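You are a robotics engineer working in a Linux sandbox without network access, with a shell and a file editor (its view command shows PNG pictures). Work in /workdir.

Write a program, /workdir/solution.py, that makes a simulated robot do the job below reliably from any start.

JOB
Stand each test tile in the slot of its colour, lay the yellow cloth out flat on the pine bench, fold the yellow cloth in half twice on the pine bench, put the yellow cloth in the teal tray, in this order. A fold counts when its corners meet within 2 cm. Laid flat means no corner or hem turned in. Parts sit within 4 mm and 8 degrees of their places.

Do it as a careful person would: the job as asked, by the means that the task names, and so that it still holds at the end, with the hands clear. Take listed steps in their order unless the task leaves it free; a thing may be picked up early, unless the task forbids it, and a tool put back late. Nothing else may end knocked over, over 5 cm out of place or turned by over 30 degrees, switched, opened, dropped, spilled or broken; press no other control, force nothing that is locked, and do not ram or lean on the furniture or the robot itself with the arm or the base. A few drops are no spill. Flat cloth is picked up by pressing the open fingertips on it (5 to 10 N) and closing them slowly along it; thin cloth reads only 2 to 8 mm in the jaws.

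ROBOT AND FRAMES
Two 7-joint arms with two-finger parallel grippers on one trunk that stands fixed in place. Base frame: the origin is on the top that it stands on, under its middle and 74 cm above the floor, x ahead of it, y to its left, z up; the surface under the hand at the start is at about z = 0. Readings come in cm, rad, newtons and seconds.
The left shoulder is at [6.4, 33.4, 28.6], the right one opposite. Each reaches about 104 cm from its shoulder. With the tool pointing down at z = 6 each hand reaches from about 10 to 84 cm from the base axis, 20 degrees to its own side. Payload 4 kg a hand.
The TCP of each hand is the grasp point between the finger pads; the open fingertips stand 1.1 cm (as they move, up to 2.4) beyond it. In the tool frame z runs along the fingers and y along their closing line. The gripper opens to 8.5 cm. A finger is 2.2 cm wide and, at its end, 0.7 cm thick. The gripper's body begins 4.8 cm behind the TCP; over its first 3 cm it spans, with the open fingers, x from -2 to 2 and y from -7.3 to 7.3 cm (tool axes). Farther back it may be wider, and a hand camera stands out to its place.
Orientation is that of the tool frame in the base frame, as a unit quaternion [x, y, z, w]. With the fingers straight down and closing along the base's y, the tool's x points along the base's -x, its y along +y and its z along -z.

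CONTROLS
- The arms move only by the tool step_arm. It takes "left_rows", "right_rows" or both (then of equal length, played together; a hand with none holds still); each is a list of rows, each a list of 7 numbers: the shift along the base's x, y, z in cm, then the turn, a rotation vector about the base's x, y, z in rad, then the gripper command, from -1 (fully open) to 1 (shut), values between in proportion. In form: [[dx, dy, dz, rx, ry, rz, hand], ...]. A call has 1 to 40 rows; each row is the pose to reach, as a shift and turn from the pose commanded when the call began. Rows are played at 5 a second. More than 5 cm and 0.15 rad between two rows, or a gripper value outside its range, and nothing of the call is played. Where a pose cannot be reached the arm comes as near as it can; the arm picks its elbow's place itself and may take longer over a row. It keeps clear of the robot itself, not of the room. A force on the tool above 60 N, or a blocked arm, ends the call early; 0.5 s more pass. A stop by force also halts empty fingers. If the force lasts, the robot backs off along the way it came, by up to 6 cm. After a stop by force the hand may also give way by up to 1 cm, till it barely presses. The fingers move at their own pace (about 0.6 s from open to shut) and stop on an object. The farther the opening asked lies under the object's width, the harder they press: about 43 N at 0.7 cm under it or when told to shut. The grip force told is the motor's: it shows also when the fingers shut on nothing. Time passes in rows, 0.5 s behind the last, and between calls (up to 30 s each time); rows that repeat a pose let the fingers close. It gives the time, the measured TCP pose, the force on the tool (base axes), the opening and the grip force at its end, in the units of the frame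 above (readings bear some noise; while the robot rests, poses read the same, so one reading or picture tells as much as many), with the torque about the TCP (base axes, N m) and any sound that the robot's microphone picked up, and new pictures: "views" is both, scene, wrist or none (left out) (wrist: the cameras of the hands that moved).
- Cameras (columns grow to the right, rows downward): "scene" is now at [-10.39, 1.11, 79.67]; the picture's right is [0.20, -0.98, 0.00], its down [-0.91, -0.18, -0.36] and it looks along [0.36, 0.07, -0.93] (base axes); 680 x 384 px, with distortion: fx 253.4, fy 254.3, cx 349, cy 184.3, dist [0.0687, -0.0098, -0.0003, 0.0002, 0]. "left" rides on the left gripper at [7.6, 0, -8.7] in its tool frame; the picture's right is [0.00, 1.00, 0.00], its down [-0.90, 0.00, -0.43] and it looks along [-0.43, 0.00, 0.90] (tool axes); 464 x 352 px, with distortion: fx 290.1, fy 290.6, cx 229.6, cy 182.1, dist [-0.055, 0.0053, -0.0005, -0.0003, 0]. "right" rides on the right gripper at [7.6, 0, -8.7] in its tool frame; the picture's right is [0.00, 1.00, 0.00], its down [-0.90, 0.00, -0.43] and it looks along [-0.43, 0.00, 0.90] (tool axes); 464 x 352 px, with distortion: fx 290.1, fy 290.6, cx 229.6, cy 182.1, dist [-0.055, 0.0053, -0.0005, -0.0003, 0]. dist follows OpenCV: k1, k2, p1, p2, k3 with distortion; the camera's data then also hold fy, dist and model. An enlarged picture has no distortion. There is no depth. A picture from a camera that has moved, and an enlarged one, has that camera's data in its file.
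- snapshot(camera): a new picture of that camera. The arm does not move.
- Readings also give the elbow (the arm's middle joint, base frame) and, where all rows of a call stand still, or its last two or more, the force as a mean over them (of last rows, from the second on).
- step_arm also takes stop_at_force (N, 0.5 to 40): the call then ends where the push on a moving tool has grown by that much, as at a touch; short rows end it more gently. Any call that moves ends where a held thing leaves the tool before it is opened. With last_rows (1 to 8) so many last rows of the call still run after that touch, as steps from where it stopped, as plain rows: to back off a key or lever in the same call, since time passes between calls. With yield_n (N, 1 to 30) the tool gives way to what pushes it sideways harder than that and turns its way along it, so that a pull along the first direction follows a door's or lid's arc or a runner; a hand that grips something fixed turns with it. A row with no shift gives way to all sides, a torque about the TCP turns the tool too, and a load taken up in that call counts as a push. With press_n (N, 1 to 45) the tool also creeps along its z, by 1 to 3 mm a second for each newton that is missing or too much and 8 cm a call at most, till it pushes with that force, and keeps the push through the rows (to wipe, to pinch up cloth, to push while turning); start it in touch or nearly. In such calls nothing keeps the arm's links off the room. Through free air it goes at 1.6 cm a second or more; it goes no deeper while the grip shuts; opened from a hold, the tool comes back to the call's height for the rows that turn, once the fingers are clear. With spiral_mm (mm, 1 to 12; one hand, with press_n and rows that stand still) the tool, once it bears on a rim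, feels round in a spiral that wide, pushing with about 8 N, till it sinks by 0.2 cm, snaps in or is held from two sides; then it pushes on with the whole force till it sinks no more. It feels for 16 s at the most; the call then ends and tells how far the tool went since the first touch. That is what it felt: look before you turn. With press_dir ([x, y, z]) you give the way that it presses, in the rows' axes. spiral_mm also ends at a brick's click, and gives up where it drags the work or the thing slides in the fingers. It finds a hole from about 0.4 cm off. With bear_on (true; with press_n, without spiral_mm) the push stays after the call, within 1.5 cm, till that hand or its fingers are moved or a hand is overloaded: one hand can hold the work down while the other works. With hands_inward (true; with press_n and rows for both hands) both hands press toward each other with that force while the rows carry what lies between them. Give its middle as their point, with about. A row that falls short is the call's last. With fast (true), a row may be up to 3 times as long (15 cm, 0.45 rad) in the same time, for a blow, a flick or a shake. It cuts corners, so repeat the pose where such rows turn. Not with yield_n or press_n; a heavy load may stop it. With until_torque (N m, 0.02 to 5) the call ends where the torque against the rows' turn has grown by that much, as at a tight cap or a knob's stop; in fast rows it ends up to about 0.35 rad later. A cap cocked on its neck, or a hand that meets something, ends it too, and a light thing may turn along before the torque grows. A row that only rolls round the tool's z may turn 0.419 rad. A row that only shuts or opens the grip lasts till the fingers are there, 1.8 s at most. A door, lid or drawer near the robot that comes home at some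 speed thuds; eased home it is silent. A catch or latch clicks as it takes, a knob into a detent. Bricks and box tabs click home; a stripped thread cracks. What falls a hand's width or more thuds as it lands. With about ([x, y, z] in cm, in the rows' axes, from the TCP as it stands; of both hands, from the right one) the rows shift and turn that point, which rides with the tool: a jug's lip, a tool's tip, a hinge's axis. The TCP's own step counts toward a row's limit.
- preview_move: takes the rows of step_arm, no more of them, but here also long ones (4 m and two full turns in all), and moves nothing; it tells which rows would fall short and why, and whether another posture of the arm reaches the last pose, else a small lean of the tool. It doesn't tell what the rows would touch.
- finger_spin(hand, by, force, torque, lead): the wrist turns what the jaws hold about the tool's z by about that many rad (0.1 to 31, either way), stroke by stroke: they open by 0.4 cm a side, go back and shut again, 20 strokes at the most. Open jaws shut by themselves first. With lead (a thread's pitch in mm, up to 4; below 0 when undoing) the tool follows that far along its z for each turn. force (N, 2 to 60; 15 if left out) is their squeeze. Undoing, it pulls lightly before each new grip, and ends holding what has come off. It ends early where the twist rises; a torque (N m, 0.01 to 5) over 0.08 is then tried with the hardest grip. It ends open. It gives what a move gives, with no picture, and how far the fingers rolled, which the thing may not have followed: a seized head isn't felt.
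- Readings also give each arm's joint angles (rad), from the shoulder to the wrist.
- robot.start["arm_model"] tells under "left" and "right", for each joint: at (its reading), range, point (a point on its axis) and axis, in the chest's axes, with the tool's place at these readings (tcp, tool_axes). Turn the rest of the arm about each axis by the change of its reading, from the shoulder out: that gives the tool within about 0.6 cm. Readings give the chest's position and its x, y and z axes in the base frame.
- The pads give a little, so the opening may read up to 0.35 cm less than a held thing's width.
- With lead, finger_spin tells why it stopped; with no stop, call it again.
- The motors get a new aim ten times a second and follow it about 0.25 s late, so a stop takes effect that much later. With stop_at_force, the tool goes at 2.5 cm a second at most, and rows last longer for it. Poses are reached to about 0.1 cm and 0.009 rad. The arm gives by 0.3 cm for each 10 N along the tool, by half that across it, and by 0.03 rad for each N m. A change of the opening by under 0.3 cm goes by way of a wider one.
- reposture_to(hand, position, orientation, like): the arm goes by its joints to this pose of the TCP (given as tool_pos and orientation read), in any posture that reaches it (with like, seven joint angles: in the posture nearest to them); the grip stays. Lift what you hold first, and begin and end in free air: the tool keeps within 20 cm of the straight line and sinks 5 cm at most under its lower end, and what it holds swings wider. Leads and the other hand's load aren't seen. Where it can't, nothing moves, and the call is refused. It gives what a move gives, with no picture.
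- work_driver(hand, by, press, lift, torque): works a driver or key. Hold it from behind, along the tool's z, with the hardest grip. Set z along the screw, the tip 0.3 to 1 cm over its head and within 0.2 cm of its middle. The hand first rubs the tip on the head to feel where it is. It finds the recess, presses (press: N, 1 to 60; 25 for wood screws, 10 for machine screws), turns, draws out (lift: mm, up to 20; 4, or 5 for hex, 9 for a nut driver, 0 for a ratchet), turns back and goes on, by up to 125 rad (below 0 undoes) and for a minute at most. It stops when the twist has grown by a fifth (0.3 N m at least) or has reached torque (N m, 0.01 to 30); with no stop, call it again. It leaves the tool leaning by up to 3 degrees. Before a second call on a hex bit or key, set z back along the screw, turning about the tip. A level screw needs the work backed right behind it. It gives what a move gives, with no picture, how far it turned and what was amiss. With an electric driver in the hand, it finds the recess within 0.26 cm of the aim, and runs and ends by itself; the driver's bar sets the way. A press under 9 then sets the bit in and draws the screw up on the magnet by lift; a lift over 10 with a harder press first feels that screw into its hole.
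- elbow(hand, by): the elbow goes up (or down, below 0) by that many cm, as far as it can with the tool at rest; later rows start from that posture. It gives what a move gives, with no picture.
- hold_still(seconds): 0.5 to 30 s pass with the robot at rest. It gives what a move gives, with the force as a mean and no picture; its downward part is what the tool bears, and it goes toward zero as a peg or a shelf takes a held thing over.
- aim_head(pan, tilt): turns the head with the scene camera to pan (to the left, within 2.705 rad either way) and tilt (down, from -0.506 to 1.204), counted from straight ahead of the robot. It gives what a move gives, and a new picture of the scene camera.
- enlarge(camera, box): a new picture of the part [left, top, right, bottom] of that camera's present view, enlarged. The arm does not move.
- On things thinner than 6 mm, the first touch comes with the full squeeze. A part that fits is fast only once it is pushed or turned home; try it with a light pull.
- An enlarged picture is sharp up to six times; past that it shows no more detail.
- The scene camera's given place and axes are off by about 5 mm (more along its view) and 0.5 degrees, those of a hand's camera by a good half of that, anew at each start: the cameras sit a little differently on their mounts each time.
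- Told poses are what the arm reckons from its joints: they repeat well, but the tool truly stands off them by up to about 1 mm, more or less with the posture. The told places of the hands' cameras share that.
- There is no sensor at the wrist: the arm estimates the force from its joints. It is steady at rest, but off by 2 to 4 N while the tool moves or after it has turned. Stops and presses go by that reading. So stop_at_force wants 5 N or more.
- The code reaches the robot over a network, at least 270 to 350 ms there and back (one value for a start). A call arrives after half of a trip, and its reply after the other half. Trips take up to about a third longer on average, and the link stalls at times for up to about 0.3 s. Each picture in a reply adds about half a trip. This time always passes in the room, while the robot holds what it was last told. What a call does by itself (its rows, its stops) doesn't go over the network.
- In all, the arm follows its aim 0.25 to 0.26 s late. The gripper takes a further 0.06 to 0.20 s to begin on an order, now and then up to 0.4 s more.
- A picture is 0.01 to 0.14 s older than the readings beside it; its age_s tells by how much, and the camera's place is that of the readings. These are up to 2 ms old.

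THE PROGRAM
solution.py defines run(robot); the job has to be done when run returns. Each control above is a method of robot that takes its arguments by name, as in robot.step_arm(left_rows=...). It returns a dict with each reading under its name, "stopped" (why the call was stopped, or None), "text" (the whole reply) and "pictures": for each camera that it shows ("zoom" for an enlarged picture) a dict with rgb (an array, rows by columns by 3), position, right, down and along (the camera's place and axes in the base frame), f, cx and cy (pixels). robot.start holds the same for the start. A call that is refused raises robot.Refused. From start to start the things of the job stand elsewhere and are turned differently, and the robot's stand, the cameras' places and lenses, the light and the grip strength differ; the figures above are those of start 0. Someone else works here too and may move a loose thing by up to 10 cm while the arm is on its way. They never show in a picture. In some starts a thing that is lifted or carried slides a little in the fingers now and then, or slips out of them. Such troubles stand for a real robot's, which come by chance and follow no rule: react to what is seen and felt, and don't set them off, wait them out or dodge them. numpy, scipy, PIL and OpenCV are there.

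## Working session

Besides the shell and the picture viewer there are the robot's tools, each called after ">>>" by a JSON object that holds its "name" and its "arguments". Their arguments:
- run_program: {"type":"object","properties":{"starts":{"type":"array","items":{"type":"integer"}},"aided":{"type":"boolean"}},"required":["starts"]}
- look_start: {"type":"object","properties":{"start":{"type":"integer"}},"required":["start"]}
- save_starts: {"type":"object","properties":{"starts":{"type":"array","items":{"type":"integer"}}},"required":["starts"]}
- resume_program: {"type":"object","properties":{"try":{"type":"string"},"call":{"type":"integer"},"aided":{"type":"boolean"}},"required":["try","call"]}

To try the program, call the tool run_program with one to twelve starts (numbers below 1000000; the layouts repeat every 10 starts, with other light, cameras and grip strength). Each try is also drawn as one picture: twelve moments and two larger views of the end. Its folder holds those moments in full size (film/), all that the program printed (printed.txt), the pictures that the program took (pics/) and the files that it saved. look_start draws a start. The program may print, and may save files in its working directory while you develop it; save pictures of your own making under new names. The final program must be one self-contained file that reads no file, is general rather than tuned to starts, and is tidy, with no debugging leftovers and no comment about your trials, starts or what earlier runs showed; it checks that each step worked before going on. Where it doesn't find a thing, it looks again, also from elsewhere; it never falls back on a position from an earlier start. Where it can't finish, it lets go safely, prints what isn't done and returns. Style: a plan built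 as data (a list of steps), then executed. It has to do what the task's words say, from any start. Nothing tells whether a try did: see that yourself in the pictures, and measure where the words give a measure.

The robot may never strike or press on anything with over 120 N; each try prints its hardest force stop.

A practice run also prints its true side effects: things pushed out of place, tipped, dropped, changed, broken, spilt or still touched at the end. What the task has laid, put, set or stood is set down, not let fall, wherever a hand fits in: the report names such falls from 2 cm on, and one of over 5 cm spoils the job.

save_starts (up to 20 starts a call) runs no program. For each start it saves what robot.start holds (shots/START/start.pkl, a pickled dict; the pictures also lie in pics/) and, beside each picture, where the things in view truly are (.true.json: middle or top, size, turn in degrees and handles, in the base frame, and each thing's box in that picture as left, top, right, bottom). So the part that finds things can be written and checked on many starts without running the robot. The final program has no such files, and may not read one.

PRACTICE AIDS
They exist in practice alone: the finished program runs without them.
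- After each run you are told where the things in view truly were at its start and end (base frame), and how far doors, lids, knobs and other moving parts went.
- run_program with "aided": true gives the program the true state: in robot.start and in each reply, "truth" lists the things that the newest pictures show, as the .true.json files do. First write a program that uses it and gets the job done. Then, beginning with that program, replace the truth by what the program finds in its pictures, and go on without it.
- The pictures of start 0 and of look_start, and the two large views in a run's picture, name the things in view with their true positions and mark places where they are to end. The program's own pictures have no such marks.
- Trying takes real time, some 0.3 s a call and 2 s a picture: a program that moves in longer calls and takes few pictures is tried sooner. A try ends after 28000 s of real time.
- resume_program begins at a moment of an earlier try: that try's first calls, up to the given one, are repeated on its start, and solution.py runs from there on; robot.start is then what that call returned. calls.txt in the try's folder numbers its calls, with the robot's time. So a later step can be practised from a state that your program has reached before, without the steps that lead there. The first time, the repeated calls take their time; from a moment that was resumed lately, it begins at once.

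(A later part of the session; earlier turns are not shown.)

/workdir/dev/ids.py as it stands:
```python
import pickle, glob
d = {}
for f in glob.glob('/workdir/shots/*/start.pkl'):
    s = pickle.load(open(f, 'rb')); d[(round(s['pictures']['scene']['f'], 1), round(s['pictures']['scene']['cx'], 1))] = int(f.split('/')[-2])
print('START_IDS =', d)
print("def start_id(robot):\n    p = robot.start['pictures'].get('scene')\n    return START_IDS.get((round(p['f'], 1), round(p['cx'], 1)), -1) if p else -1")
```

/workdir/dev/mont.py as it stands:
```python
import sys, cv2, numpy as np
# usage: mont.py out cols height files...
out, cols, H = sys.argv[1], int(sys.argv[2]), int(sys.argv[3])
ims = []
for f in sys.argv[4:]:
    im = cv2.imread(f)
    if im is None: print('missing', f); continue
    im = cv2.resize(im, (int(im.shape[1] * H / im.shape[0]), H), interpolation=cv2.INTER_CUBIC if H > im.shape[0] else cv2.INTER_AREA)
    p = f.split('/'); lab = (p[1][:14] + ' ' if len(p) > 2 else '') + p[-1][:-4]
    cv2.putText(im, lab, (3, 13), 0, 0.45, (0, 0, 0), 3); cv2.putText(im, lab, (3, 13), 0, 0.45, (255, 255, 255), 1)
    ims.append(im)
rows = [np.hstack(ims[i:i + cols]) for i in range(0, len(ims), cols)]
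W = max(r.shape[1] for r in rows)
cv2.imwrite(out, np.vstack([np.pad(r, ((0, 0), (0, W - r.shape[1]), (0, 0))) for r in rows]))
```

>>> {"name": "run_program", "arguments": {"starts": [0,2,3,5], "aided": true}}

```text
start 0: the program ran to its end; ended at 46 s after 17 calls; force stops 0; side effects: none; picture: runs/005_start0/film.png
truly, at the start (base frame, cm): curing rest middle [38.8, -63.7, 2.3], turned 99.0 degrees; green test tile middle [38.0, -77.0, 3.9], turned 99.0 degrees; red test tile middle [49.1, -75.3, 3.9], turned 99.0 degrees; cream test tile middle [32.5, -77.9, 3.9], turned 99.0 degrees; blue test tile middle [43.6, -76.2, 3.9], turned 99.0 degrees; yellow cloth middle [23.9, -14.1, 1.7], its own corners [[25.1, -12.3, 1.4], [36.3, -14.5, 0.9], [19.9, -20.1, 0.1], [12.4, -9.5, 0.1]], 28% lying open; pine bench top [17.0, -24.2, 0.0], turned -90.0 degrees; linen tray top [46.9, -17.4, 0.4], turned 89.0 degrees; curing leaflet middle [3.8, -61.2, 13.3], turned 95.0 degrees; teal tray middle [46.9, -17.4, 1.3], turned 89.0 degrees; curing board middle [39.7, -69.7, 0.5], turned 99.0 degrees; blue work shorts middle [40.1, 16.9, 3.4], its own corners (two of the hem, then the upper outer ends) [[44.7, 15.9, 0.1], [43.8, 28.8, 0.1], [33.4, 28.7, 0.6], [30.8, 13.9, 0.2]], the middle of its top edge [38.1, 24.5, 0.1], 18% lying open
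truly, at the end (base frame, cm): curing rest middle [38.8, -63.7, 2.3], turned 99.0 degrees; green test tile middle [38.0, -77.0, 3.9], turned 99.0 degrees; red test tile middle [49.1, -75.3, 3.9], turned 99.0 degrees; cream test tile middle [32.5, -77.9, 3.9], turned 99.0 degrees; blue test tile middle [43.6, -76.2, 3.9], turned 99.0 degrees; yellow cloth middle [23.9, -14.0, 1.7], its own corners [[25.1, -12.4, 1.3], [36.7, -13.8, 0.2], [19.7, -20.0, 0.1], [12.4, -9.5, 0.1]], 28% lying open; pine bench top [17.0, -24.2, 0.0], turned -90.0 degrees; blue work shorts middle [40.1, 16.9, 3.4], its own corners (two of the hem, then the upper outer ends) [[44.7, 15.9, 0.1], [43.8, 28.8, 0.1], [33.4, 28.7, 0.6], [30.8, 13.9, 0.2]], the middle of its top edge [38.1, 24.5, 0.1], 18% lying open; teal tray middle [46.9, -17.4, 1.3], turned 89.0 degrees
0
near t 4.7 left [34.23, -14.55, 3.07] F [-1.4, -1.7, 0.3] gap 3.55 0.0 ([[25.1, -12.3, 1.4], [36.4, -14.4, 0.6], [19.9, -20.1, 0.1], [12.4, -9.5, 0.1]], 0.28)
touch t 6.8 left [34.25, -14.58, 2.41] F [-2.3, 1.4, 7.5] gap 3.6 1.3 ([[25.1, -12.3, 1.4], [36.5, -14.3, 0.2], [19.9, -20.0, 0.1], [12.4, -9.5, 0.1]], 0.28)
closed t 13.9 left [34.33, -14.69, 2.53] F [-1.0, 0.6, 6.6] gap 0.0 18.8 ([[25.1, -12.3, 1.4], [37.2, -14.7, 0.2], [19.7, -20.0, 0.1], [12.4, -9.5, 0.1]], 0.27)
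lift t 15.5 left [32.93, -13.79, 11.45] F [-0.1, -0.1, -1.8] gap 0.0 18.4 ([[25.1, -12.4, 1.3], [36.7, -13.8, 0.2], [19.7, -20.0, 0.1], [12.4, -9.5, 0.1]], 0.28)
lift t 20.1 left [24.0, 1.99, 46.02] F [-1.0, -0.1, -1.7] gap 0.0 18.4 ([[25.1, -12.4, 1.3], [36.7, -13.8, 0.2], [19.7, -20.0, 0.1], [12.4, -9.5, 0.1]], 0.28)
{'name': 'yellow cloth', 'centre': [23.9, -14.0, 1.7], 'corners': [[36.7, -13.8, 0.2], [17.0, -6.0, 1.1], [14.9, -17.1, 2.7], [32.2, -18.5, 0.4]], 'top_z': 5.1, 'own_corners': [[25.1, -12.4, 1.3], [36.7, -13.8, 0.2], [19.7, -20.0, 0.1], [12.4, -9.5, 0.1]], 'lies_open': 0.28}
{'name': 'yellow cloth', 'centre': [23.9, -14.0, 1.7], 'corners': [[36.7, -13.8, 0.2], [17.0, -6.0, 1.1], [14.9, -17.1, 2.7], [32.2, -18.5, 0.4]], 'top_z': 5.1, 'own_corners': [[25.1, -12.4, 1.3], [36.7, -13.8, 0.2], [19.7, -20.0, 0.1], [12.4, -9.5, 0.1]], 'lies_open': 0.28}
{'name': 'yellow cloth', 'centre': [23.9, -14.0, 1.7], 'corners': [[36.7, -13.8, 0.2], [17.0, -6.0, 1.1], [14.9, -17.1, 2.7], [32.2, -18.5, 0.4]], 'top_z': 5.1, 'own_corners': [[25.1, -12.4, 1.3], [36.7, -13.8, 0.2], [19.7, -20.0, 0.1], [12.4, -9.5, 0.1]], 'lies_open': 0.28}
laid t 41.3 left [21.96, 11.93, 3.45] F [0.1, 0.0, -0.5] gap 0.0 18.6 ([[25.1, -12.4, 1.3], [36.7, -13.8, 0.2], [19.7, -20.0, 0.1], [12.4, -9.5, 0.1]], 0.28)
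laid t 46.1 left [21.99, 11.87, 3.45] F [-0.3, -0.6, -0.7] gap 0.0 19.3 ([[25.1, -12.4, 1.3], [36.7, -13.8, 0.2], [19.7, -20.0, 0.1], [12.4, -9.5, 0.1]], 0.28)

start 2: the program ran to its end; ended at 41 s after 17 calls; force stops 0; side effects: none; picture: runs/005_start2/film.png
truly, at the start (base frame, cm): curing rest middle [41.4, -61.9, 2.3], turned 82.0 degrees; green test tile middle [36.8, -74.4, 3.9], turned 82.0 degrees; red test tile middle [47.9, -76.0, 3.9], turned 82.0 degrees; cream test tile middle [31.2, -73.6, 3.9], turned 82.0 degrees; blue test tile middle [42.3, -75.2, 3.9], turned 82.0 degrees; yellow cloth middle [23.9, -14.1, 1.7], its own corners [[25.1, -12.3, 1.4], [36.4, -14.5, 0.9], [19.9, -20.1, 0.1], [12.4, -9.5, 0.1]], 28% lying open; pine bench top [17.0, -24.2, 0.0], turned -90.0 degrees; linen tray top [45.5, -18.0, 0.4], turned 90.0 degrees; curing leaflet middle [10.6, -63.7, 13.3], turned 100.0 degrees; teal tray middle [45.5, -18.0, 1.3], turned 90.0 degrees; blue work shorts middle [40.1, 16.9, 3.4], its own corners (two of the hem, then the upper outer ends) [[44.7, 15.9, 0.1], [43.8, 28.8, 0.1], [33.4, 28.7, 0.6], [30.8, 13.9, 0.2]], the middle of its top edge [38.1, 24.5, 0.1], 18% lying open; curing board middle [40.5, -67.9, 0.5], turned 82.0 degrees
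truly, at the end (base frame, cm): curing rest middle [41.4, -61.9, 2.3], turned 82.0 degrees; green test tile middle [36.8, -74.4, 3.9], turned 82.0 degrees; red test tile middle [47.9, -76.0, 3.9], turned 82.0 degrees; cream test tile middle [31.2, -73.6, 3.9], turned 82.0 degrees; blue test tile middle [42.3, -75.2, 3.9], turned 82.0 degrees; yellow cloth middle [24.0, 2.6, 1.8], its own corners [[23.9, 4.7, 0.1], [11.2, 7.9, 1.4], [19.7, 1.3, 1.2], [33.3, 0.7, 0.1]], 32% lying open; pine bench top [17.0, -24.2, 0.0], turned -90.0 degrees; blue work shorts middle [40.1, 16.9, 3.4], its own corners (two of the hem, then the upper outer ends) [[44.7, 15.9, 0.1], [43.8, 28.8, 0.1], [33.4, 28.7, 0.6], [30.8, 13.9, 0.2]], the middle of its top edge [38.1, 24.5, 0.1], 18% lying open; teal tray middle [45.5, -18.0, 1.3], turned 90.0 degrees
2
near t 5.1 left [34.71, -14.53, 3.01] F [0.4, 0.3, 1.1] gap 2.47 0.1 ([[25.1, -12.3, 1.4], [36.4, -14.4, 0.7], [19.9, -20.1, 0.1], [12.4, -9.5, 0.1]], 0.28)
touch t 7.2 left [34.72, -14.59, 2.5] F [-1.4, 1.2, 7.9] gap 2.51 0.6 ([[25.1, -12.3, 1.4], [36.3, -14.3, 0.7], [19.9, -20.1, 0.1], [12.4, -9.5, 0.1]], 0.28)
closed t 9.4 left [34.8, -14.63, 2.52] F [-1.7, -0.7, 6.6] gap 0.15 34.7 ([[25.2, -12.3, 1.4], [36.6, -14.7, 1.0], [19.9, -20.0, 0.1], [12.4, -9.5, 0.1]], 0.27)
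lift t 10.9 left [32.92, -13.81, 11.67] F [-0.9, -0.9, -1.5] gap 0.15 35.0 ([[25.3, -12.6, 1.0], [34.8, -13.9, 9.9], [19.9, -20.0, 0.1], [12.4, -9.5, 0.1]], 0.27)
lift t 15.4 left [24.02, 1.96, 45.92] F [-0.8, -1.6, -1.5] gap 0.08 34.9 ([[24.0, 7.7, 18.5], [26.1, 1.9, 43.9], [19.0, 3.9, 18.9], [27.6, -0.2, 6.5]], 0.16)
{'name': 'yellow cloth', 'centre': [24.7, 1.9, 24.3], 'corners': [[30.9, -1.6, 12.7], [27.6, 8.2, 17.8], [17.9, 3.0, 15.8], [20.5, -2.2, 11.1]], 'top_z': 43.9, 'own_corners': [[27.7, 5.5, 18.3], [26.1, 1.9, 43.9], [21.5, 6.4, 18.6], [25.6, -3.1, 6.7]], 'lies_open': 0.17}
STOP step_arm stopped in row 9 (left hand): the held thing left the tool; the commanded pose is now the measured one
{'name': 'yellow cloth', 'centre': [24.0, 2.6, 1.8], 'corners': [[32.8, 6.9, 0.9], [13.5, 8.9, 0.2], [10.2, 7.8, 0.4], [26.0, -6.4, 1.4]], 'top_z': 6.1, 'own_corners': [[23.9, 4.7, 0.1], [11.2, 7.9, 1.4], [19.7, 1.3, 1.2], [33.3, 0.7, 0.1]], 'lies_open': 0.32}
{'name': 'yellow cloth', 'centre': [24.0, 2.6, 1.8], 'corners': [[32.8, 6.9, 0.9], [13.5, 8.9, 0.2], [10.2, 7.8, 0.4], [26.0, -6.4, 1.4]], 'top_z': 6.1, 'own_corners': [[23.9, 4.7, 0.1], [11.2, 7.9, 1.4], [19.7, 1.3, 1.2], [33.3, 0.7, 0.1]], 'lies_open': 0.32}
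laid t 36.0 left [21.98, 12.01, 3.44] F [-0.3, -1.5, -0.7] gap 0.0 27.9 ([[23.9, 4.7, 0.1], [11.2, 7.9, 1.4], [19.7, 1.3, 1.2], [33.3, 0.7, 0.1]], 0.32)
laid t 41.0 left [22.0, 11.97, 3.47] F [0.1, -1.2, -1.1] gap 0.0 28.6 ([[23.9, 4.7, 0.1], [11.2, 7.9, 1.4], [19.7, 1.3, 1.2], [33.3, 0.7, 0.1]], 0.32)

start 3: the program ran to its end; ended at 42 s after 17 calls; force stops 0; side effects: polish cloth is still touched; picture: runs/005_start3/film.png
truly, at the start (base frame, cm): curing rest middle [42.1, -60.9, 2.3], turned 88.0 degrees; green test tile middle [38.8, -73.8, 3.9], turned 88.0 degrees; red test tile middle [50.0, -74.2, 3.9], turned 88.0 degrees; cream test tile middle [33.2, -73.6, 3.9], turned 88.0 degrees; blue test tile middle [44.4, -74.0, 3.9], turned 88.0 degrees; yellow cloth middle [23.9, -14.1, 1.7], its own corners [[25.1, -12.3, 1.4], [36.3, -14.5, 0.9], [19.9, -20.1, 0.1], [12.4, -9.5, 0.1]], 28% lying open; pine bench top [17.0, -24.2, 0.0], turned -90.0 degrees; linen tray top [47.2, -14.5, 0.4], turned 89.0 degrees; curing leaflet middle [8.7, -62.9, 13.3], turned 109.0 degrees; curing board middle [41.9, -66.9, 0.5], turned 88.0 degrees; teal tray middle [47.2, -14.5, 1.3], turned 89.0 degrees; blue work shorts middle [40.1, 16.9, 3.4], its own corners (two of the hem, then the upper outer ends) [[44.7, 15.9, 0.1], [43.8, 28.8, 0.1], [33.4, 28.7, 0.6], [30.8, 13.9, 0.2]], the middle of its top edge [38.1, 24.5, 0.1], 18% lying open
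truly, at the end (base frame, cm): curing rest middle [42.1, -60.9, 2.3], turned 88.0 degrees; green test tile middle [38.8, -73.8, 3.9], turned 88.0 degrees; red test tile middle [50.0, -74.2, 3.9], turned 88.0 degrees; cream test tile middle [33.2, -73.6, 3.9], turned 88.0 degrees; blue test tile middle [44.4, -74.0, 3.9], turned 88.0 degrees; yellow cloth middle [17.8, -1.0, 1.1], its own corners [[23.8, -7.8, 0.1], [20.3, 8.3, 0.4], [23.0, -4.2, 0.5], [11.7, -12.9, 0.4]], 43% lying open; pine bench top [17.0, -24.2, 0.0], turned -90.0 degrees; blue work shorts middle [40.1, 16.9, 3.4], its own corners (two of the hem, then the upper outer ends) [[44.7, 15.9, 0.1], [43.8, 28.8, 0.1], [33.4, 28.7, 0.6], [30.8, 13.9, 0.2]], the middle of its top edge [38.1, 24.5, 0.1], 18% lying open; teal tray middle [47.2, -14.5, 1.3], turned 89.0 degrees
3
near t 4.6 left [34.0, -14.52, 3.03] F [-1.5, 0.5, -0.4] gap 3.46 0.1 ([[25.1, -12.3, 1.4], [36.4, -14.4, 0.6], [19.9, -20.1, 0.1], [12.4, -9.5, 0.1]], 0.28)
touch t 6.8 left [34.04, -14.57, 2.41] F [-1.0, 1.9, 7.6] gap 3.53 1.3 ([[25.1, -12.3, 1.4], [36.5, -14.4, 0.2], [19.9, -20.0, 0.1], [12.4, -9.5, 0.1]], 0.28)
closed t 9.2 left [34.07, -14.59, 2.55] F [-1.6, 0.4, 6.4] gap 0.2 24.9 ([[25.1, -12.4, 1.4], [37.1, -14.8, 0.2], [19.7, -20.0, 0.1], [12.4, -9.5, 0.1]], 0.26)
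lift t 10.7 left [32.93, -13.84, 11.64] F [-0.6, -0.3, -0.6] gap 0.2 24.7 ([[26.2, -12.4, 0.8], [34.5, -15.2, 7.3], [19.9, -20.1, 0.1], [12.4, -9.5, 0.1]], 0.25)
lift t 15.3 left [23.97, 1.95, 45.88] F [-1.2, 0.4, 0.3] gap 0.2 25.0 ([[21.6, 3.6, 23.5], [24.3, 2.2, 40.3], [25.1, 7.9, 23.9], [16.9, -2.8, 13.7]], 0.18)
{'name': 'yellow cloth', 'centre': [21.3, 0.9, 30.4], 'corners': [[29.0, -1.4, 23.4], [24.1, 8.5, 23.9], [14.4, 4.1, 21.6], [20.9, -5.4, 17.0]], 'top_z': 45.4, 'own_corners': [[21.6, 3.0, 23.5], [24.3, 2.2, 40.3], [24.1, 8.5, 23.9], [17.6, -3.4, 13.6]], 'lies_open': 0.18}
{'name': 'yellow cloth', 'centre': [23.7, -0.5, 30.5], 'corners': [[29.6, -2.6, 17.1], [28.5, 6.1, 23.8], [17.8, 5.2, 23.9], [18.3, -5.7, 21.5]], 'top_z': 45.5, 'own_corners': [[21.9, 0.6, 23.8], [23.5, -1.0, 41.6], [17.8, 5.2, 23.9], [26.6, -5.0, 13.6]], 'lies_open': 0.17}
{'name': 'yellow cloth', 'centre': [22.1, 3.4, 30.1], 'corners': [[27.5, -2.2, 24.1], [22.3, 11.7, 22.5], [17.3, 6.5, 16.5], [23.5, -4.0, 22.0]], 'top_z': 45.3, 'own_corners': [[24.4, 4.9, 23.7], [22.1, 4.2, 41.6], [27.9, 2.4, 22.9], [17.2, 2.9, 13.1]], 'lies_open': 0.17}
laid t 36.4 left [22.04, 12.03, 3.43] F [0.8, 0.3, -0.7] gap 0.17 24.4 ([[23.8, -7.8, 0.1], [20.3, 8.4, 0.4], [23.0, -4.2, 0.5], [11.7, -12.9, 0.4]], 0.43)
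laid t 41.3 left [22.04, 12.01, 3.46] F [0.0, -0.4, -0.3] gap 0.17 24.5 ([[23.8, -7.8, 0.1], [20.3, 8.3, 0.4], [23.0, -4.2, 0.5], [11.7, -12.9, 0.4]], 0.43)

start 5: the program ran to its end; ended at 74 s after 17 calls; force stops 0; side effects: none; picture: runs/005_start5/film.png
truly, at the start (base frame, cm): curing rest middle [42.7, -63.4, 2.3], turned 60.0 degrees; green test tile middle [33.7, -73.3, 3.9], turned 60.0 degrees; red test tile middle [43.4, -78.9, 3.9], turned 60.0 degrees; cream test tile middle [28.9, -70.4, 3.9], turned 60.0 degrees; blue test tile middle [38.6, -76.1, 3.9], turned 60.0 degrees; yellow cloth middle [23.9, -14.1, 1.7], its own corners [[25.1, -12.3, 1.4], [36.4, -14.5, 0.9], [19.9, -20.1, 0.1], [12.4, -9.5, 0.1]], 28% lying open; pine bench top [17.0, -24.2, 0.0], turned -90.0 degrees; linen tray top [45.5, -18.0, 0.4], turned 90.0 degrees; curing leaflet middle [9.7, -67.9, 13.3], turned 94.0 degrees; curing board middle [39.7, -68.6, 0.5], turned 60.0 degrees; teal tray middle [45.5, -18.0, 1.3], turned 90.0 degrees; blue work shorts middle [40.1, 16.9, 3.4], its own corners (two of the hem, then the upper outer ends) [[44.7, 15.9, 0.1], [43.8, 28.8, 0.1], [33.4, 28.7, 0.6], [30.8, 13.9, 0.2]], the middle of its top edge [38.1, 24.5, 0.1], 18% lying open
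truly, at the end (base frame, cm): curing rest middle [42.7, -63.4, 2.3], turned 60.0 degrees; green test tile middle [33.7, -73.3, 3.9], turned 60.0 degrees; red test tile middle [43.4, -78.9, 3.9], turned 60.0 degrees; cream test tile middle [28.9, -70.4, 3.9], turned 60.0 degrees; blue test tile middle [38.6, -76.1, 3.9], turned 60.0 degrees; yellow cloth middle [23.8, -14.1, 1.7], its own corners [[25.1, -12.3, 1.4], [35.2, -14.5, 2.1], [19.9, -20.1, 0.1], [12.4, -9.5, 0.1]], 28% lying open; pine bench top [17.0, -24.2, 0.0], turned -90.0 degrees; blue work shorts middle [40.1, 16.9, 3.4], its own corners (two of the hem, then the upper outer ends) [[44.7, 15.9, 0.1], [43.8, 28.8, 0.1], [33.4, 28.7, 0.6], [30.8, 13.9, 0.2]], the middle of its top edge [38.1, 24.5, 0.1], 18% lying open; teal tray middle [44.3, -16.8, 1.3], turned 89.0 degrees
5
near t 6.4 left [34.9, -15.11, 4.24] F [4.9, -2.2, 17.3] gap 2.81 3.7 ([[25.1, -12.3, 1.4], [36.3, -14.5, 1.0], [19.9, -20.1, 0.1], [12.4, -9.5, 0.1]], 0.28)
touch t 8.7 left [34.55, -14.78, 3.42] F [0.9, -0.7, 7.2] gap 2.81 3.2 ([[25.1, -12.3, 1.4], [35.2, -14.4, 2.0], [19.9, -20.1, 0.1], [12.4, -9.5, 0.1]], 0.28)
closed t 39.7 left [34.46, -14.66, 3.36] F [-0.9, -0.5, 5.7] gap 2.55 30.7 ([[25.1, -12.3, 1.4], [35.2, -14.4, 2.0], [19.9, -20.1, 0.1], [12.4, -9.5, 0.1]], 0.28)
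lift t 41.4 left [33.02, -13.84, 11.65] F [0.1, -0.5, -0.1] gap 2.55 30.7 ([[25.1, -12.3, 1.4], [35.2, -14.5, 2.1], [19.9, -20.1, 0.1], [12.4, -9.5, 0.1]], 0.28)
lift t 46.8 left [23.97, 1.99, 46.01] F [0.4, 0.2, 0.8] gap 2.55 31.0 ([[25.1, -12.3, 1.4], [35.2, -14.5, 2.1], [19.9, -20.1, 0.1], [12.4, -9.5, 0.1]], 0.28)
{'name': 'yellow cloth', 'centre': [23.8, -14.1, 1.7], 'corners': [[34.1, -11.9, 0.7], [16.8, -6.1, 1.2], [14.9, -17.3, 2.6], [31.5, -19.0, 0.4]], 'top_z': 5.1, 'own_corners': [[25.1, -12.3, 1.4], [35.2, -14.5, 2.1], [19.9, -20.1, 0.1], [12.4, -9.5, 0.1]], 'lies_open': 0.28}
{'name': 'yellow cloth', 'centre': [23.8, -14.1, 1.7], 'corners': [[34.1, -11.9, 0.7], [16.8, -6.1, 1.2], [14.9, -17.3, 2.6], [31.5, -19.0, 0.4]], 'top_z': 5.1, 'own_corners': [[25.1, -12.3, 1.4], [35.2, -14.5, 2.1], [19.9, -20.1, 0.1], [12.4, -9.5, 0.1]], 'lies_open': 0.28}
{'name': 'yellow cloth', 'centre': [23.8, -14.1, 1.7], 'corners': [[34.1, -11.9, 0.7], [16.8, -6.1, 1.2], [14.9, -17.3, 2.6], [31.5, -19.0, 0.4]], 'top_z': 5.1, 'own_corners': [[25.1, -12.3, 1.4], [35.2, -14.5, 2.1], [19.9, -20.1, 0.1], [12.4, -9.5, 0.1]], 'lies_open': 0.28}
laid t 68.8 left [21.99, 11.97, 3.42] F [-0.2, -0.2, 0.7] gap 2.55 30.6 ([[25.1, -12.3, 1.4], [35.2, -14.5, 2.1], [19.9, -20.1, 0.1], [12.4, -9.5, 0.1]], 0.28)
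laid t 73.7 left [22.02, 11.93, 3.45] F [0.5, -0.7, 0.0] gap 2.55 30.6 ([[25.1, -12.3, 1.4], [35.2, -14.5, 2.1], [19.9, -20.1, 0.1], [12.4, -9.5, 0.1]], 0.28)
```

```bash
cd /workdir; ls -d runs/*; ls runs/005_start0/pics/*.png
```

```text
runs/002_start1
runs/003_start0
runs/004_start0
runs/005_start0
runs/005_start2
runs/005_start3
runs/005_start5
runs/005_start0/pics/000_left.png
runs/005_start0/pics/000_right.png
runs/005_start0/pics/000_scene.png
runs/005_start0/pics/003_left.png
runs/005_start0/pics/006_left.png
runs/005_start0/pics/008_left.png
runs/005_start0/pics/012_right.png
runs/005_start0/pics/015_right.png
runs/005_start0/pics/018_right.png
runs/005_start0/pics/022_left.png
runs/005_start0/pics/022_scene.png
runs/005_start0/pics/023_right.png
```

```bash
cd /workdir; L=""; for s in 0 2 3; do P=runs/005_start$s/pics; L="$L $(ls $P/*_left.png | sed -n 2,4p)"; done; python3 dev/mont.py tmp/a.png 3 352 $L; P=runs/005_start3/pics; Q=runs/005_start2/pics; python3 dev/mont.py tmp/b.png 3 352 $(ls $P/*_right.png | sed -n 2,5p) $(ls $Q/*_right.png | sed -n '2p;5p')
```

```text
(no output)
```

View /workdir/tmp/a.png

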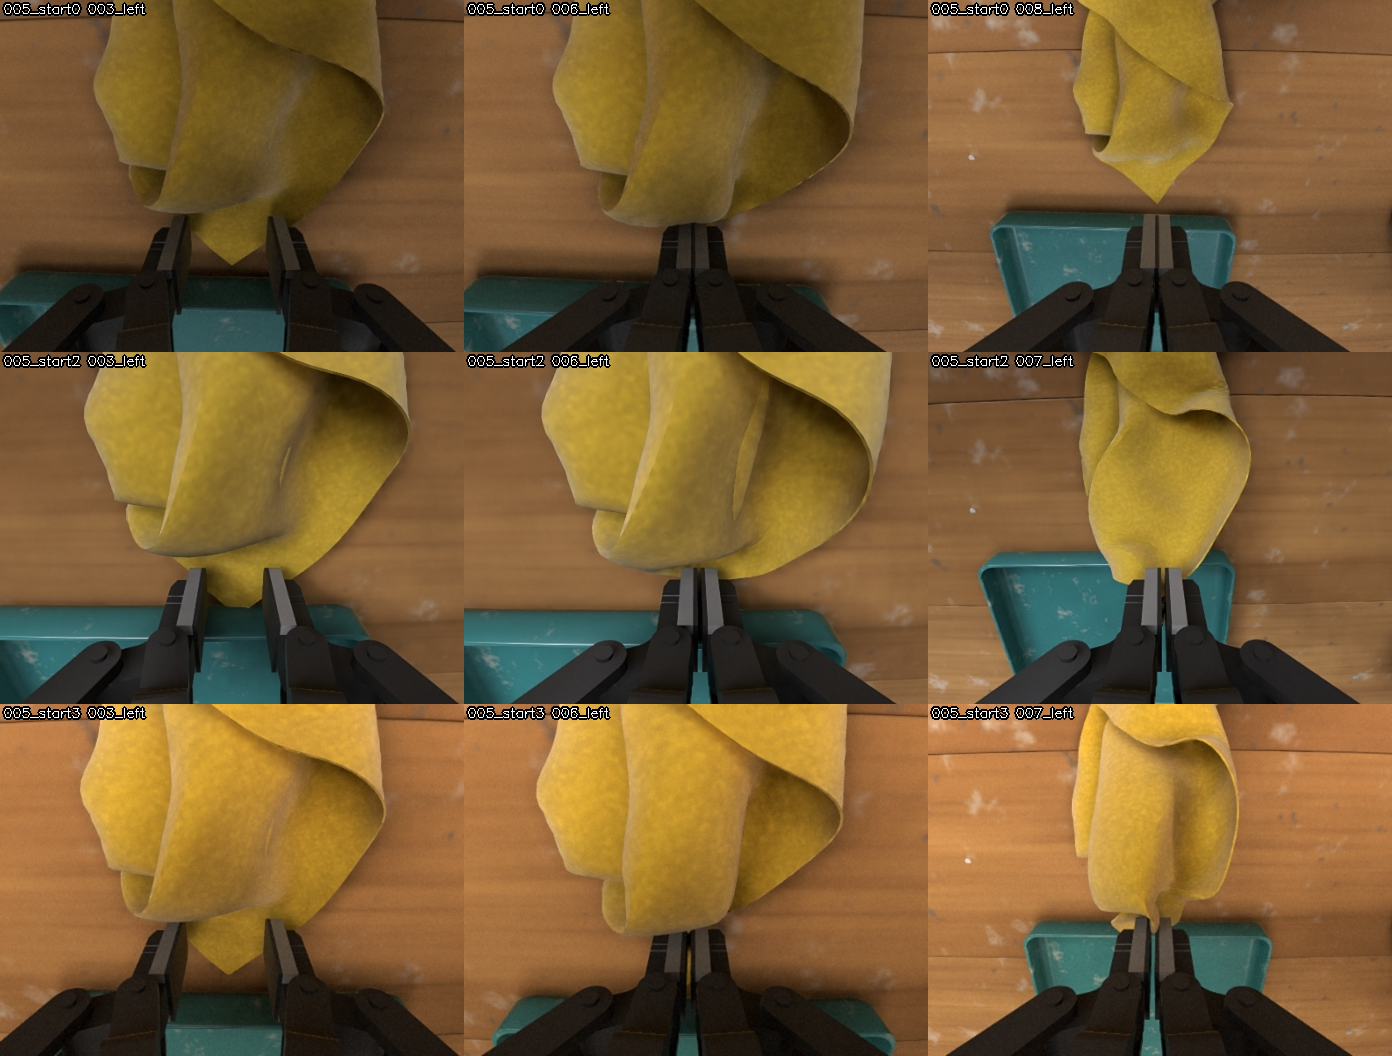

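View /workdir/tmp/b.png

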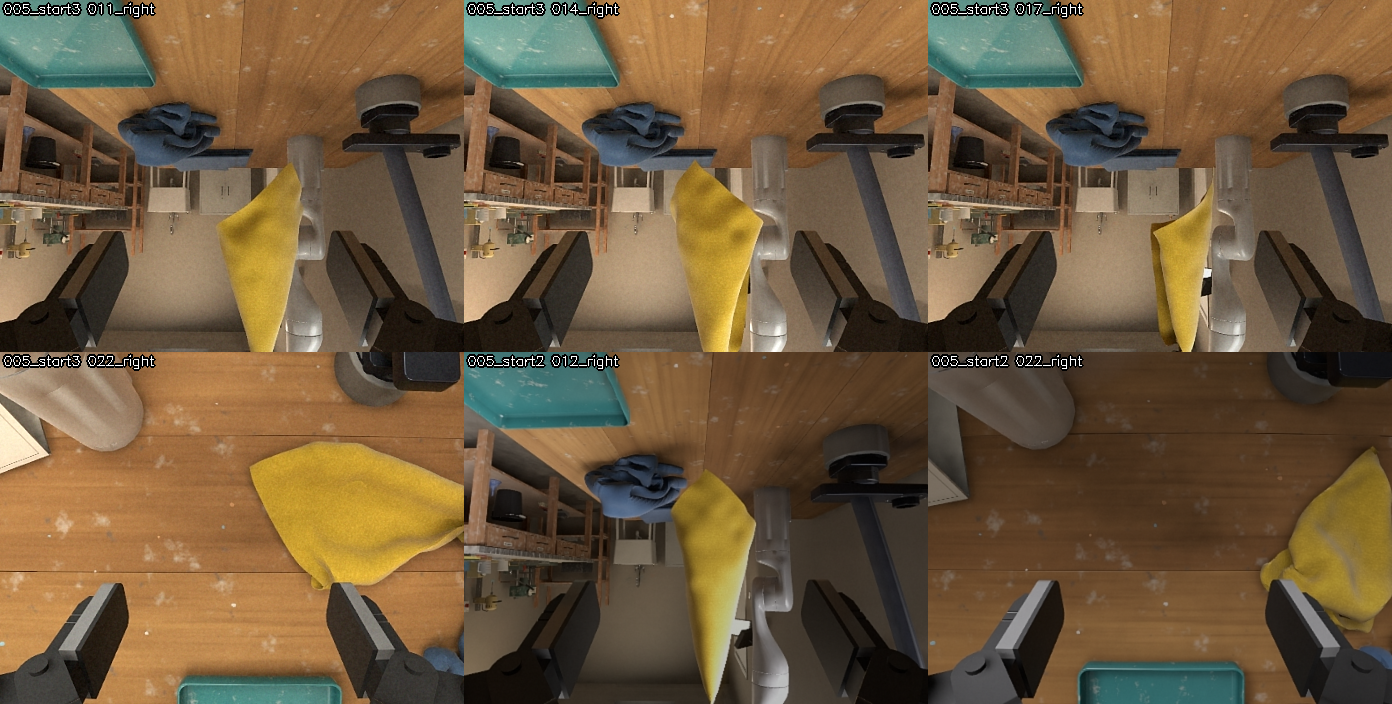

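```bash
cd /workdir
cat > dev/col.py <<'EOF'
import pickle, json, numpy as np, cv2
def chroma(rgb):
    f = cv2.GaussianBlur(rgb.astype(np.float32), (0,0), 0.8) + 4
    return np.dstack([np.log(f[...,0]/f[...,1]), np.log(f[...,1]/f[...,2]), np.log(f[...,1])])
for i in range(20):
    s = pickle.load(open(f'shots/{i}/start.pkl','rb'))
    for c in ['scene','left']:
        T = {t['name']:t for t in json.load(open(f'shots/{i}/pics/000_{c}.true.json'))['things']}
        if 'box' not in T.get('yellow cloth',{}): continue
        l,t,r,b = [max(0,v) for v in T['yellow cloth']['box']]
        ch = chroma(s['pictures'][c]['rgb'])
        x = ch[t:b+3, max(0,l-15):r+15].reshape(-1,3)
        sc = x[:,1]-x[:,0]
        lo,hi = np.percentile(sc,[40,92]); m = sc>(lo+hi)/2
        w = np.median(x[~m],0)
        print(i,c,'wood',w.round(2),'sd',x[~m].std(0).round(2),'cloth-wood',(np.median(x[m],0)-w).round(2), 'p10/p90', (np.percentile(x[m][:,:2],[10,90],axis=0)-w[:2]).T.round(2).tolist())
EOF
python3 dev/col.py
```

```text
0 scene wood [0.29 0.42 4.73] sd [0.05 0.07 0.18] cloth-wood [-0.11  0.5   0.32] p10/p90 [[-0.13, -0.08], [0.32, 0.63]]
0 left wood [0.33 0.45 4.56] sd [0.02 0.06 0.18] cloth-wood [-0.12  0.57  0.35] p10/p90 [[-0.13, -0.11], [0.36, 0.61]]
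1 scene wood [0.37 0.5  4.81] sd [0.05 0.08 0.2 ] cloth-wood [-0.11  0.49  0.27] p10/p90 [[-0.13, -0.06], [0.31, 0.6]]
1 left wood [0.3  0.46 4.97] sd [0.05 0.07 0.21] cloth-wood [-0.12  0.43  0.33] p10/p90 [[-0.14, -0.1], [0.22, 0.51]]
2 scene wood [0.33 0.44 4.44] sd [0.09 0.09 0.21] cloth-wood [-0.12  0.49  0.34] p10/p90 [[-0.14, -0.09], [0.31, 0.62]]
2 left wood [0.31 0.45 4.73] sd [0.19 0.16 0.21] cloth-wood [-0.12  0.52  0.31] p10/p90 [[-0.14, -0.09], [0.25, 0.61]]
3 scene wood [0.34 0.52 4.63] sd [0.04 0.08 0.13] cloth-wood [-0.12  0.51  0.32] p10/p90 [[-0.14, -0.09], [0.33, 0.65]]
3 left wood [0.39 0.53 4.91] sd [0.02 0.06 0.11] cloth-wood [-0.12  0.56  0.31] p10/p90 [[-0.14, -0.09], [0.33, 0.62]]
4 scene wood [0.41 0.56 4.66] sd [0.09 0.1  0.15] cloth-wood [-0.13  0.52  0.37] p10/p90 [[-0.15, -0.09], [0.33, 0.66]]
4 left wood [0.44 0.67 4.32] sd [0.22 0.19 0.25] cloth-wood [-0.14  0.47  0.34] p10/p90 [[-0.99, -0.12], [-0.52, 0.58]]
5 scene wood [0.36 0.54 4.69] sd [0.06 0.08 0.14] cloth-wood [-0.12  0.5   0.32] p10/p90 [[-0.13, -0.09], [0.31, 0.62]]
5 left wood [0.33 0.5  4.63] sd [0.19 0.15 0.15] cloth-wood [-0.12  0.54  0.31] p10/p90 [[-0.14, -0.1], [0.27, 0.62]]
6 scene wood [0.4  0.5  4.75] sd [0.1  0.09 0.19] cloth-wood [-0.12  0.49  0.32] p10/p90 [[-0.15, -0.08], [0.31, 0.64]]
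6 left wood [0.39 0.54 4.61] sd [0.22 0.16 0.18] cloth-wood [-0.11  0.6   0.37] p10/p90 [[-0.12, -0.11], [0.37, 0.63]]
7 scene wood [0.37 0.44 4.65] sd [0.05 0.08 0.18] cloth-wood [-0.11  0.52  0.29] p10/p90 [[-0.13, -0.08], [0.33, 0.65]]
7 left wood [0.35 0.47 4.65] sd [0.04 0.07 0.22] cloth-wood [-0.12  0.55  0.38] p10/p90 [[-0.13, -0.11], [0.34, 0.61]]
8 scene wood [0.28 0.47 4.75] sd [0.04 0.08 0.21] cloth-wood [-0.11  0.51  0.27] p10/p90 [[-0.13, -0.07], [0.32, 0.63]]
8 left wood [0.32 0.51 4.48] sd [0.19 0.14 0.27] cloth-wood [-0.13  0.45  0.56] p10/p90 [[-0.88, -0.11], [-0.48, 0.51]]
9 scene wood [0.37 0.53 4.6 ] sd [0.05 0.08 0.14] cloth-wood [-0.13  0.5   0.37] p10/p90 [[-0.15, -0.1], [0.32, 0.65]]
9 left wood [0.37 0.57 4.68] sd [0.02 0.07 0.17] cloth-wood [-0.12  0.57  0.36] p10/p90 [[-0.14, -0.1], [0.34, 0.65]]
10 scene wood [0.32 0.48 4.54] sd [0.06 0.08 0.18] cloth-wood [-0.11  0.54  0.32] p10/p90 [[-0.13, -0.08], [0.34, 0.68]]
10 left wood [0.4  0.57 4.46] sd [0.02 0.07 0.16] cloth-wood [-0.11  0.59  0.35] p10/p90 [[-0.12, -0.1], [0.37, 0.64]]
11 scene wood [0.28 0.46 5.08] sd [0.05 0.08 0.14] cloth-wood [-0.13  0.48  0.31] p10/p90 [[-0.22, -0.08], [0.3, 0.58]]
11 left wood [0.34 0.5  4.74] sd [0.05 0.08 0.25] cloth-wood [-0.11  0.54  0.27] p10/p90 [[-0.13, -0.07], [0.32, 0.63]]
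12 scene wood [0.33 0.49 4.53] sd [0.06 0.08 0.17] cloth-wood [-0.11  0.53  0.28] p10/p90 [[-0.14, -0.08], [0.32, 0.68]]
12 left wood [0.34 0.52 4.38] sd [0.15 0.13 0.23] cloth-wood [-0.1   0.58  0.31] p10/p90 [[-0.12, -0.08], [0.39, 0.65]]
13 scene wood [0.36 0.51 4.76] sd [0.05 0.07 0.13] cloth-wood [-0.11  0.49  0.31] p10/p90 [[-0.13, -0.09], [0.32, 0.61]]
13 left wood [0.32 0.5  4.85] sd [0.02 0.06 0.12] cloth-wood [-0.12  0.55  0.29] p10/p90 [[-0.13, -0.09], [0.32, 0.61]]
14 scene wood [0.34 0.52 4.7 ] sd [0.07 0.09 0.16] cloth-wood [-0.11  0.51  0.3 ] p10/p90 [[-0.13, -0.08], [0.32, 0.61]]
14 left wood [0.33 0.51 4.8 ] sd [0.19 0.16 0.22] cloth-wood [-0.12  0.41  0.32] p10/p90 [[-0.91, -0.1], [-0.45, 0.53]]
15 scene wood [0.4  0.56 4.61] sd [0.08 0.09 0.15] cloth-wood [-0.12  0.54  0.34] p10/p90 [[-0.14, -0.08], [0.33, 0.69]]
15 left wood [0.34 0.57 4.67] sd [0.22 0.18 0.2 ] cloth-wood [-0.11  0.59  0.15] p10/p90 [[-0.13, -0.09], [0.34, 0.69]]
16 scene wood [0.31 0.4  4.58] sd [0.06 0.07 0.16] cloth-wood [-0.12  0.51  0.33] p10/p90 [[-0.14, -0.09], [0.3, 0.63]]
16 left wood [0.41 0.48 4.34] sd [0.21 0.16 0.19] cloth-wood [-0.12  0.59  0.41] p10/p90 [[-0.14, -0.11], [0.3, 0.63]]
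17 scene wood [0.35 0.47 4.6 ] sd [0.04 0.07 0.16] cloth-wood [-0.11  0.52  0.35] p10/p90 [[-0.14, -0.08], [0.33, 0.66]]
17 left wood [0.39 0.53 4.35] sd [0.03 0.07 0.2 ] cloth-wood [-0.11  0.6   0.35] p10/p90 [[-0.12, -0.09], [0.36, 0.65]]
18 scene wood [0.37 0.49 4.62] sd [0.06 0.09 0.13] cloth-wood [-0.12  0.51  0.32] p10/p90 [[-0.14, -0.09], [0.34, 0.63]]
18 left wood [0.33 0.53 4.76] sd [0.16 0.13 0.18] cloth-wood [-0.13  0.44  0.28] p10/p90 [[-0.23, -0.12], [0.15, 0.57]]
19 scene wood [0.36 0.48 4.55] sd [0.05 0.08 0.15] cloth-wood [-0.12  0.52  0.33] p10/p90 [[-0.14, -0.08], [0.34, 0.66]]
19 left wood [0.37 0.52 4.44] sd [0.03 0.07 0.16] cloth-wood [-0.13  0.57  0.35] p10/p90 [[-0.13, -0.12], [0.35, 0.62]]
```

```bash
cd /workdir; cat > dev/vis.py <<'EOF'
import numpy as np, cv2, pickle, json
def loadpic(path):
    p = json.load(open(path[:-4] + '.json')); p['rgb'] = cv2.imread(path)[..., ::-1].copy(); return p
def project(p, X):
    d = np.asarray(X, float) - p['position']
    z = d @ np.array(p['along']); x = d @ np.array(p['right']) / z; y = d @ np.array(p['down']) / z
    k1, k2, p1, p2, k3 = p.get('dist', [0] * 5); r2 = x * x + y * y; k = 1 + r2 * (k1 + r2 * (k2 + r2 * k3))
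    x, y = x * k + 2 * p1 * x * y + p2 * (r2 + 2 * x * x), y * k + p1 * (r2 + 2 * y * y) + 2 * p2 * x * y
    return np.stack([p['cx'] + p['f'] * x, p['cy'] + p.get('fy', p['f']) * y], -1)
def top(p, x0, x1, y0, y1, res, z=0.0, grid=0):
    """picture: up = +x, left = +y"""
    X, Y = np.meshgrid(np.arange(x1, x0, -res), np.arange(y1, y0, -res), indexing='ij')
    uv = project(p, np.dstack([X, Y, np.full_like(X, z)])).astype(np.float32)
    im = np.ascontiguousarray(cv2.remap(p['rgb'], uv[..., 0], uv[..., 1], cv2.INTER_CUBIC)[..., ::-1])
    if grid:
        for x in np.arange(np.ceil(x0 / grid) * grid, x1, grid):
            r = int((x1 - x) / res); cv2.putText(im, '%g' % x, (0, r + 4), 0, 0.4, (255, 255, 255), 1)
            for y in np.arange(np.ceil(y0 / grid) * grid, y1, grid):
                c = int((y1 - y) / res); cv2.circle(im, (c, r), 1, (255, 255, 255), -1); cv2.putText(im, '%g' % y, (c - 8, im.shape[0] - 3), 0, 0.4, (255, 255, 255), 1)
    return im
EOF
python3 -c "
import sys; sys.path.insert(0,'dev')
from vis import *
ims=[top(loadpic(f'shots/{i}/pics/000_scene.png'),-12,62,-62,40,0.14,0,10) for i in (6,1)]
for im in ims:
    for x,y,r in [(0,0,4.6),(6,33,4.6),(6,-33,4.6)]: cv2.circle(im,(int((40-y)/.14),int((62-x)/.14)),int(r/.14),(0,0,255),1)
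cv2.imwrite('tmp/a.png',np.hstack(ims))
P='runs/003_start0/pics/'; 
im=top(loadpic(P+'008_zoom.png'),28,50,-72,-55,0.025,3.7,1); cv2.imwrite('tmp/b.png',im)
"
```

```text
(no output)
```

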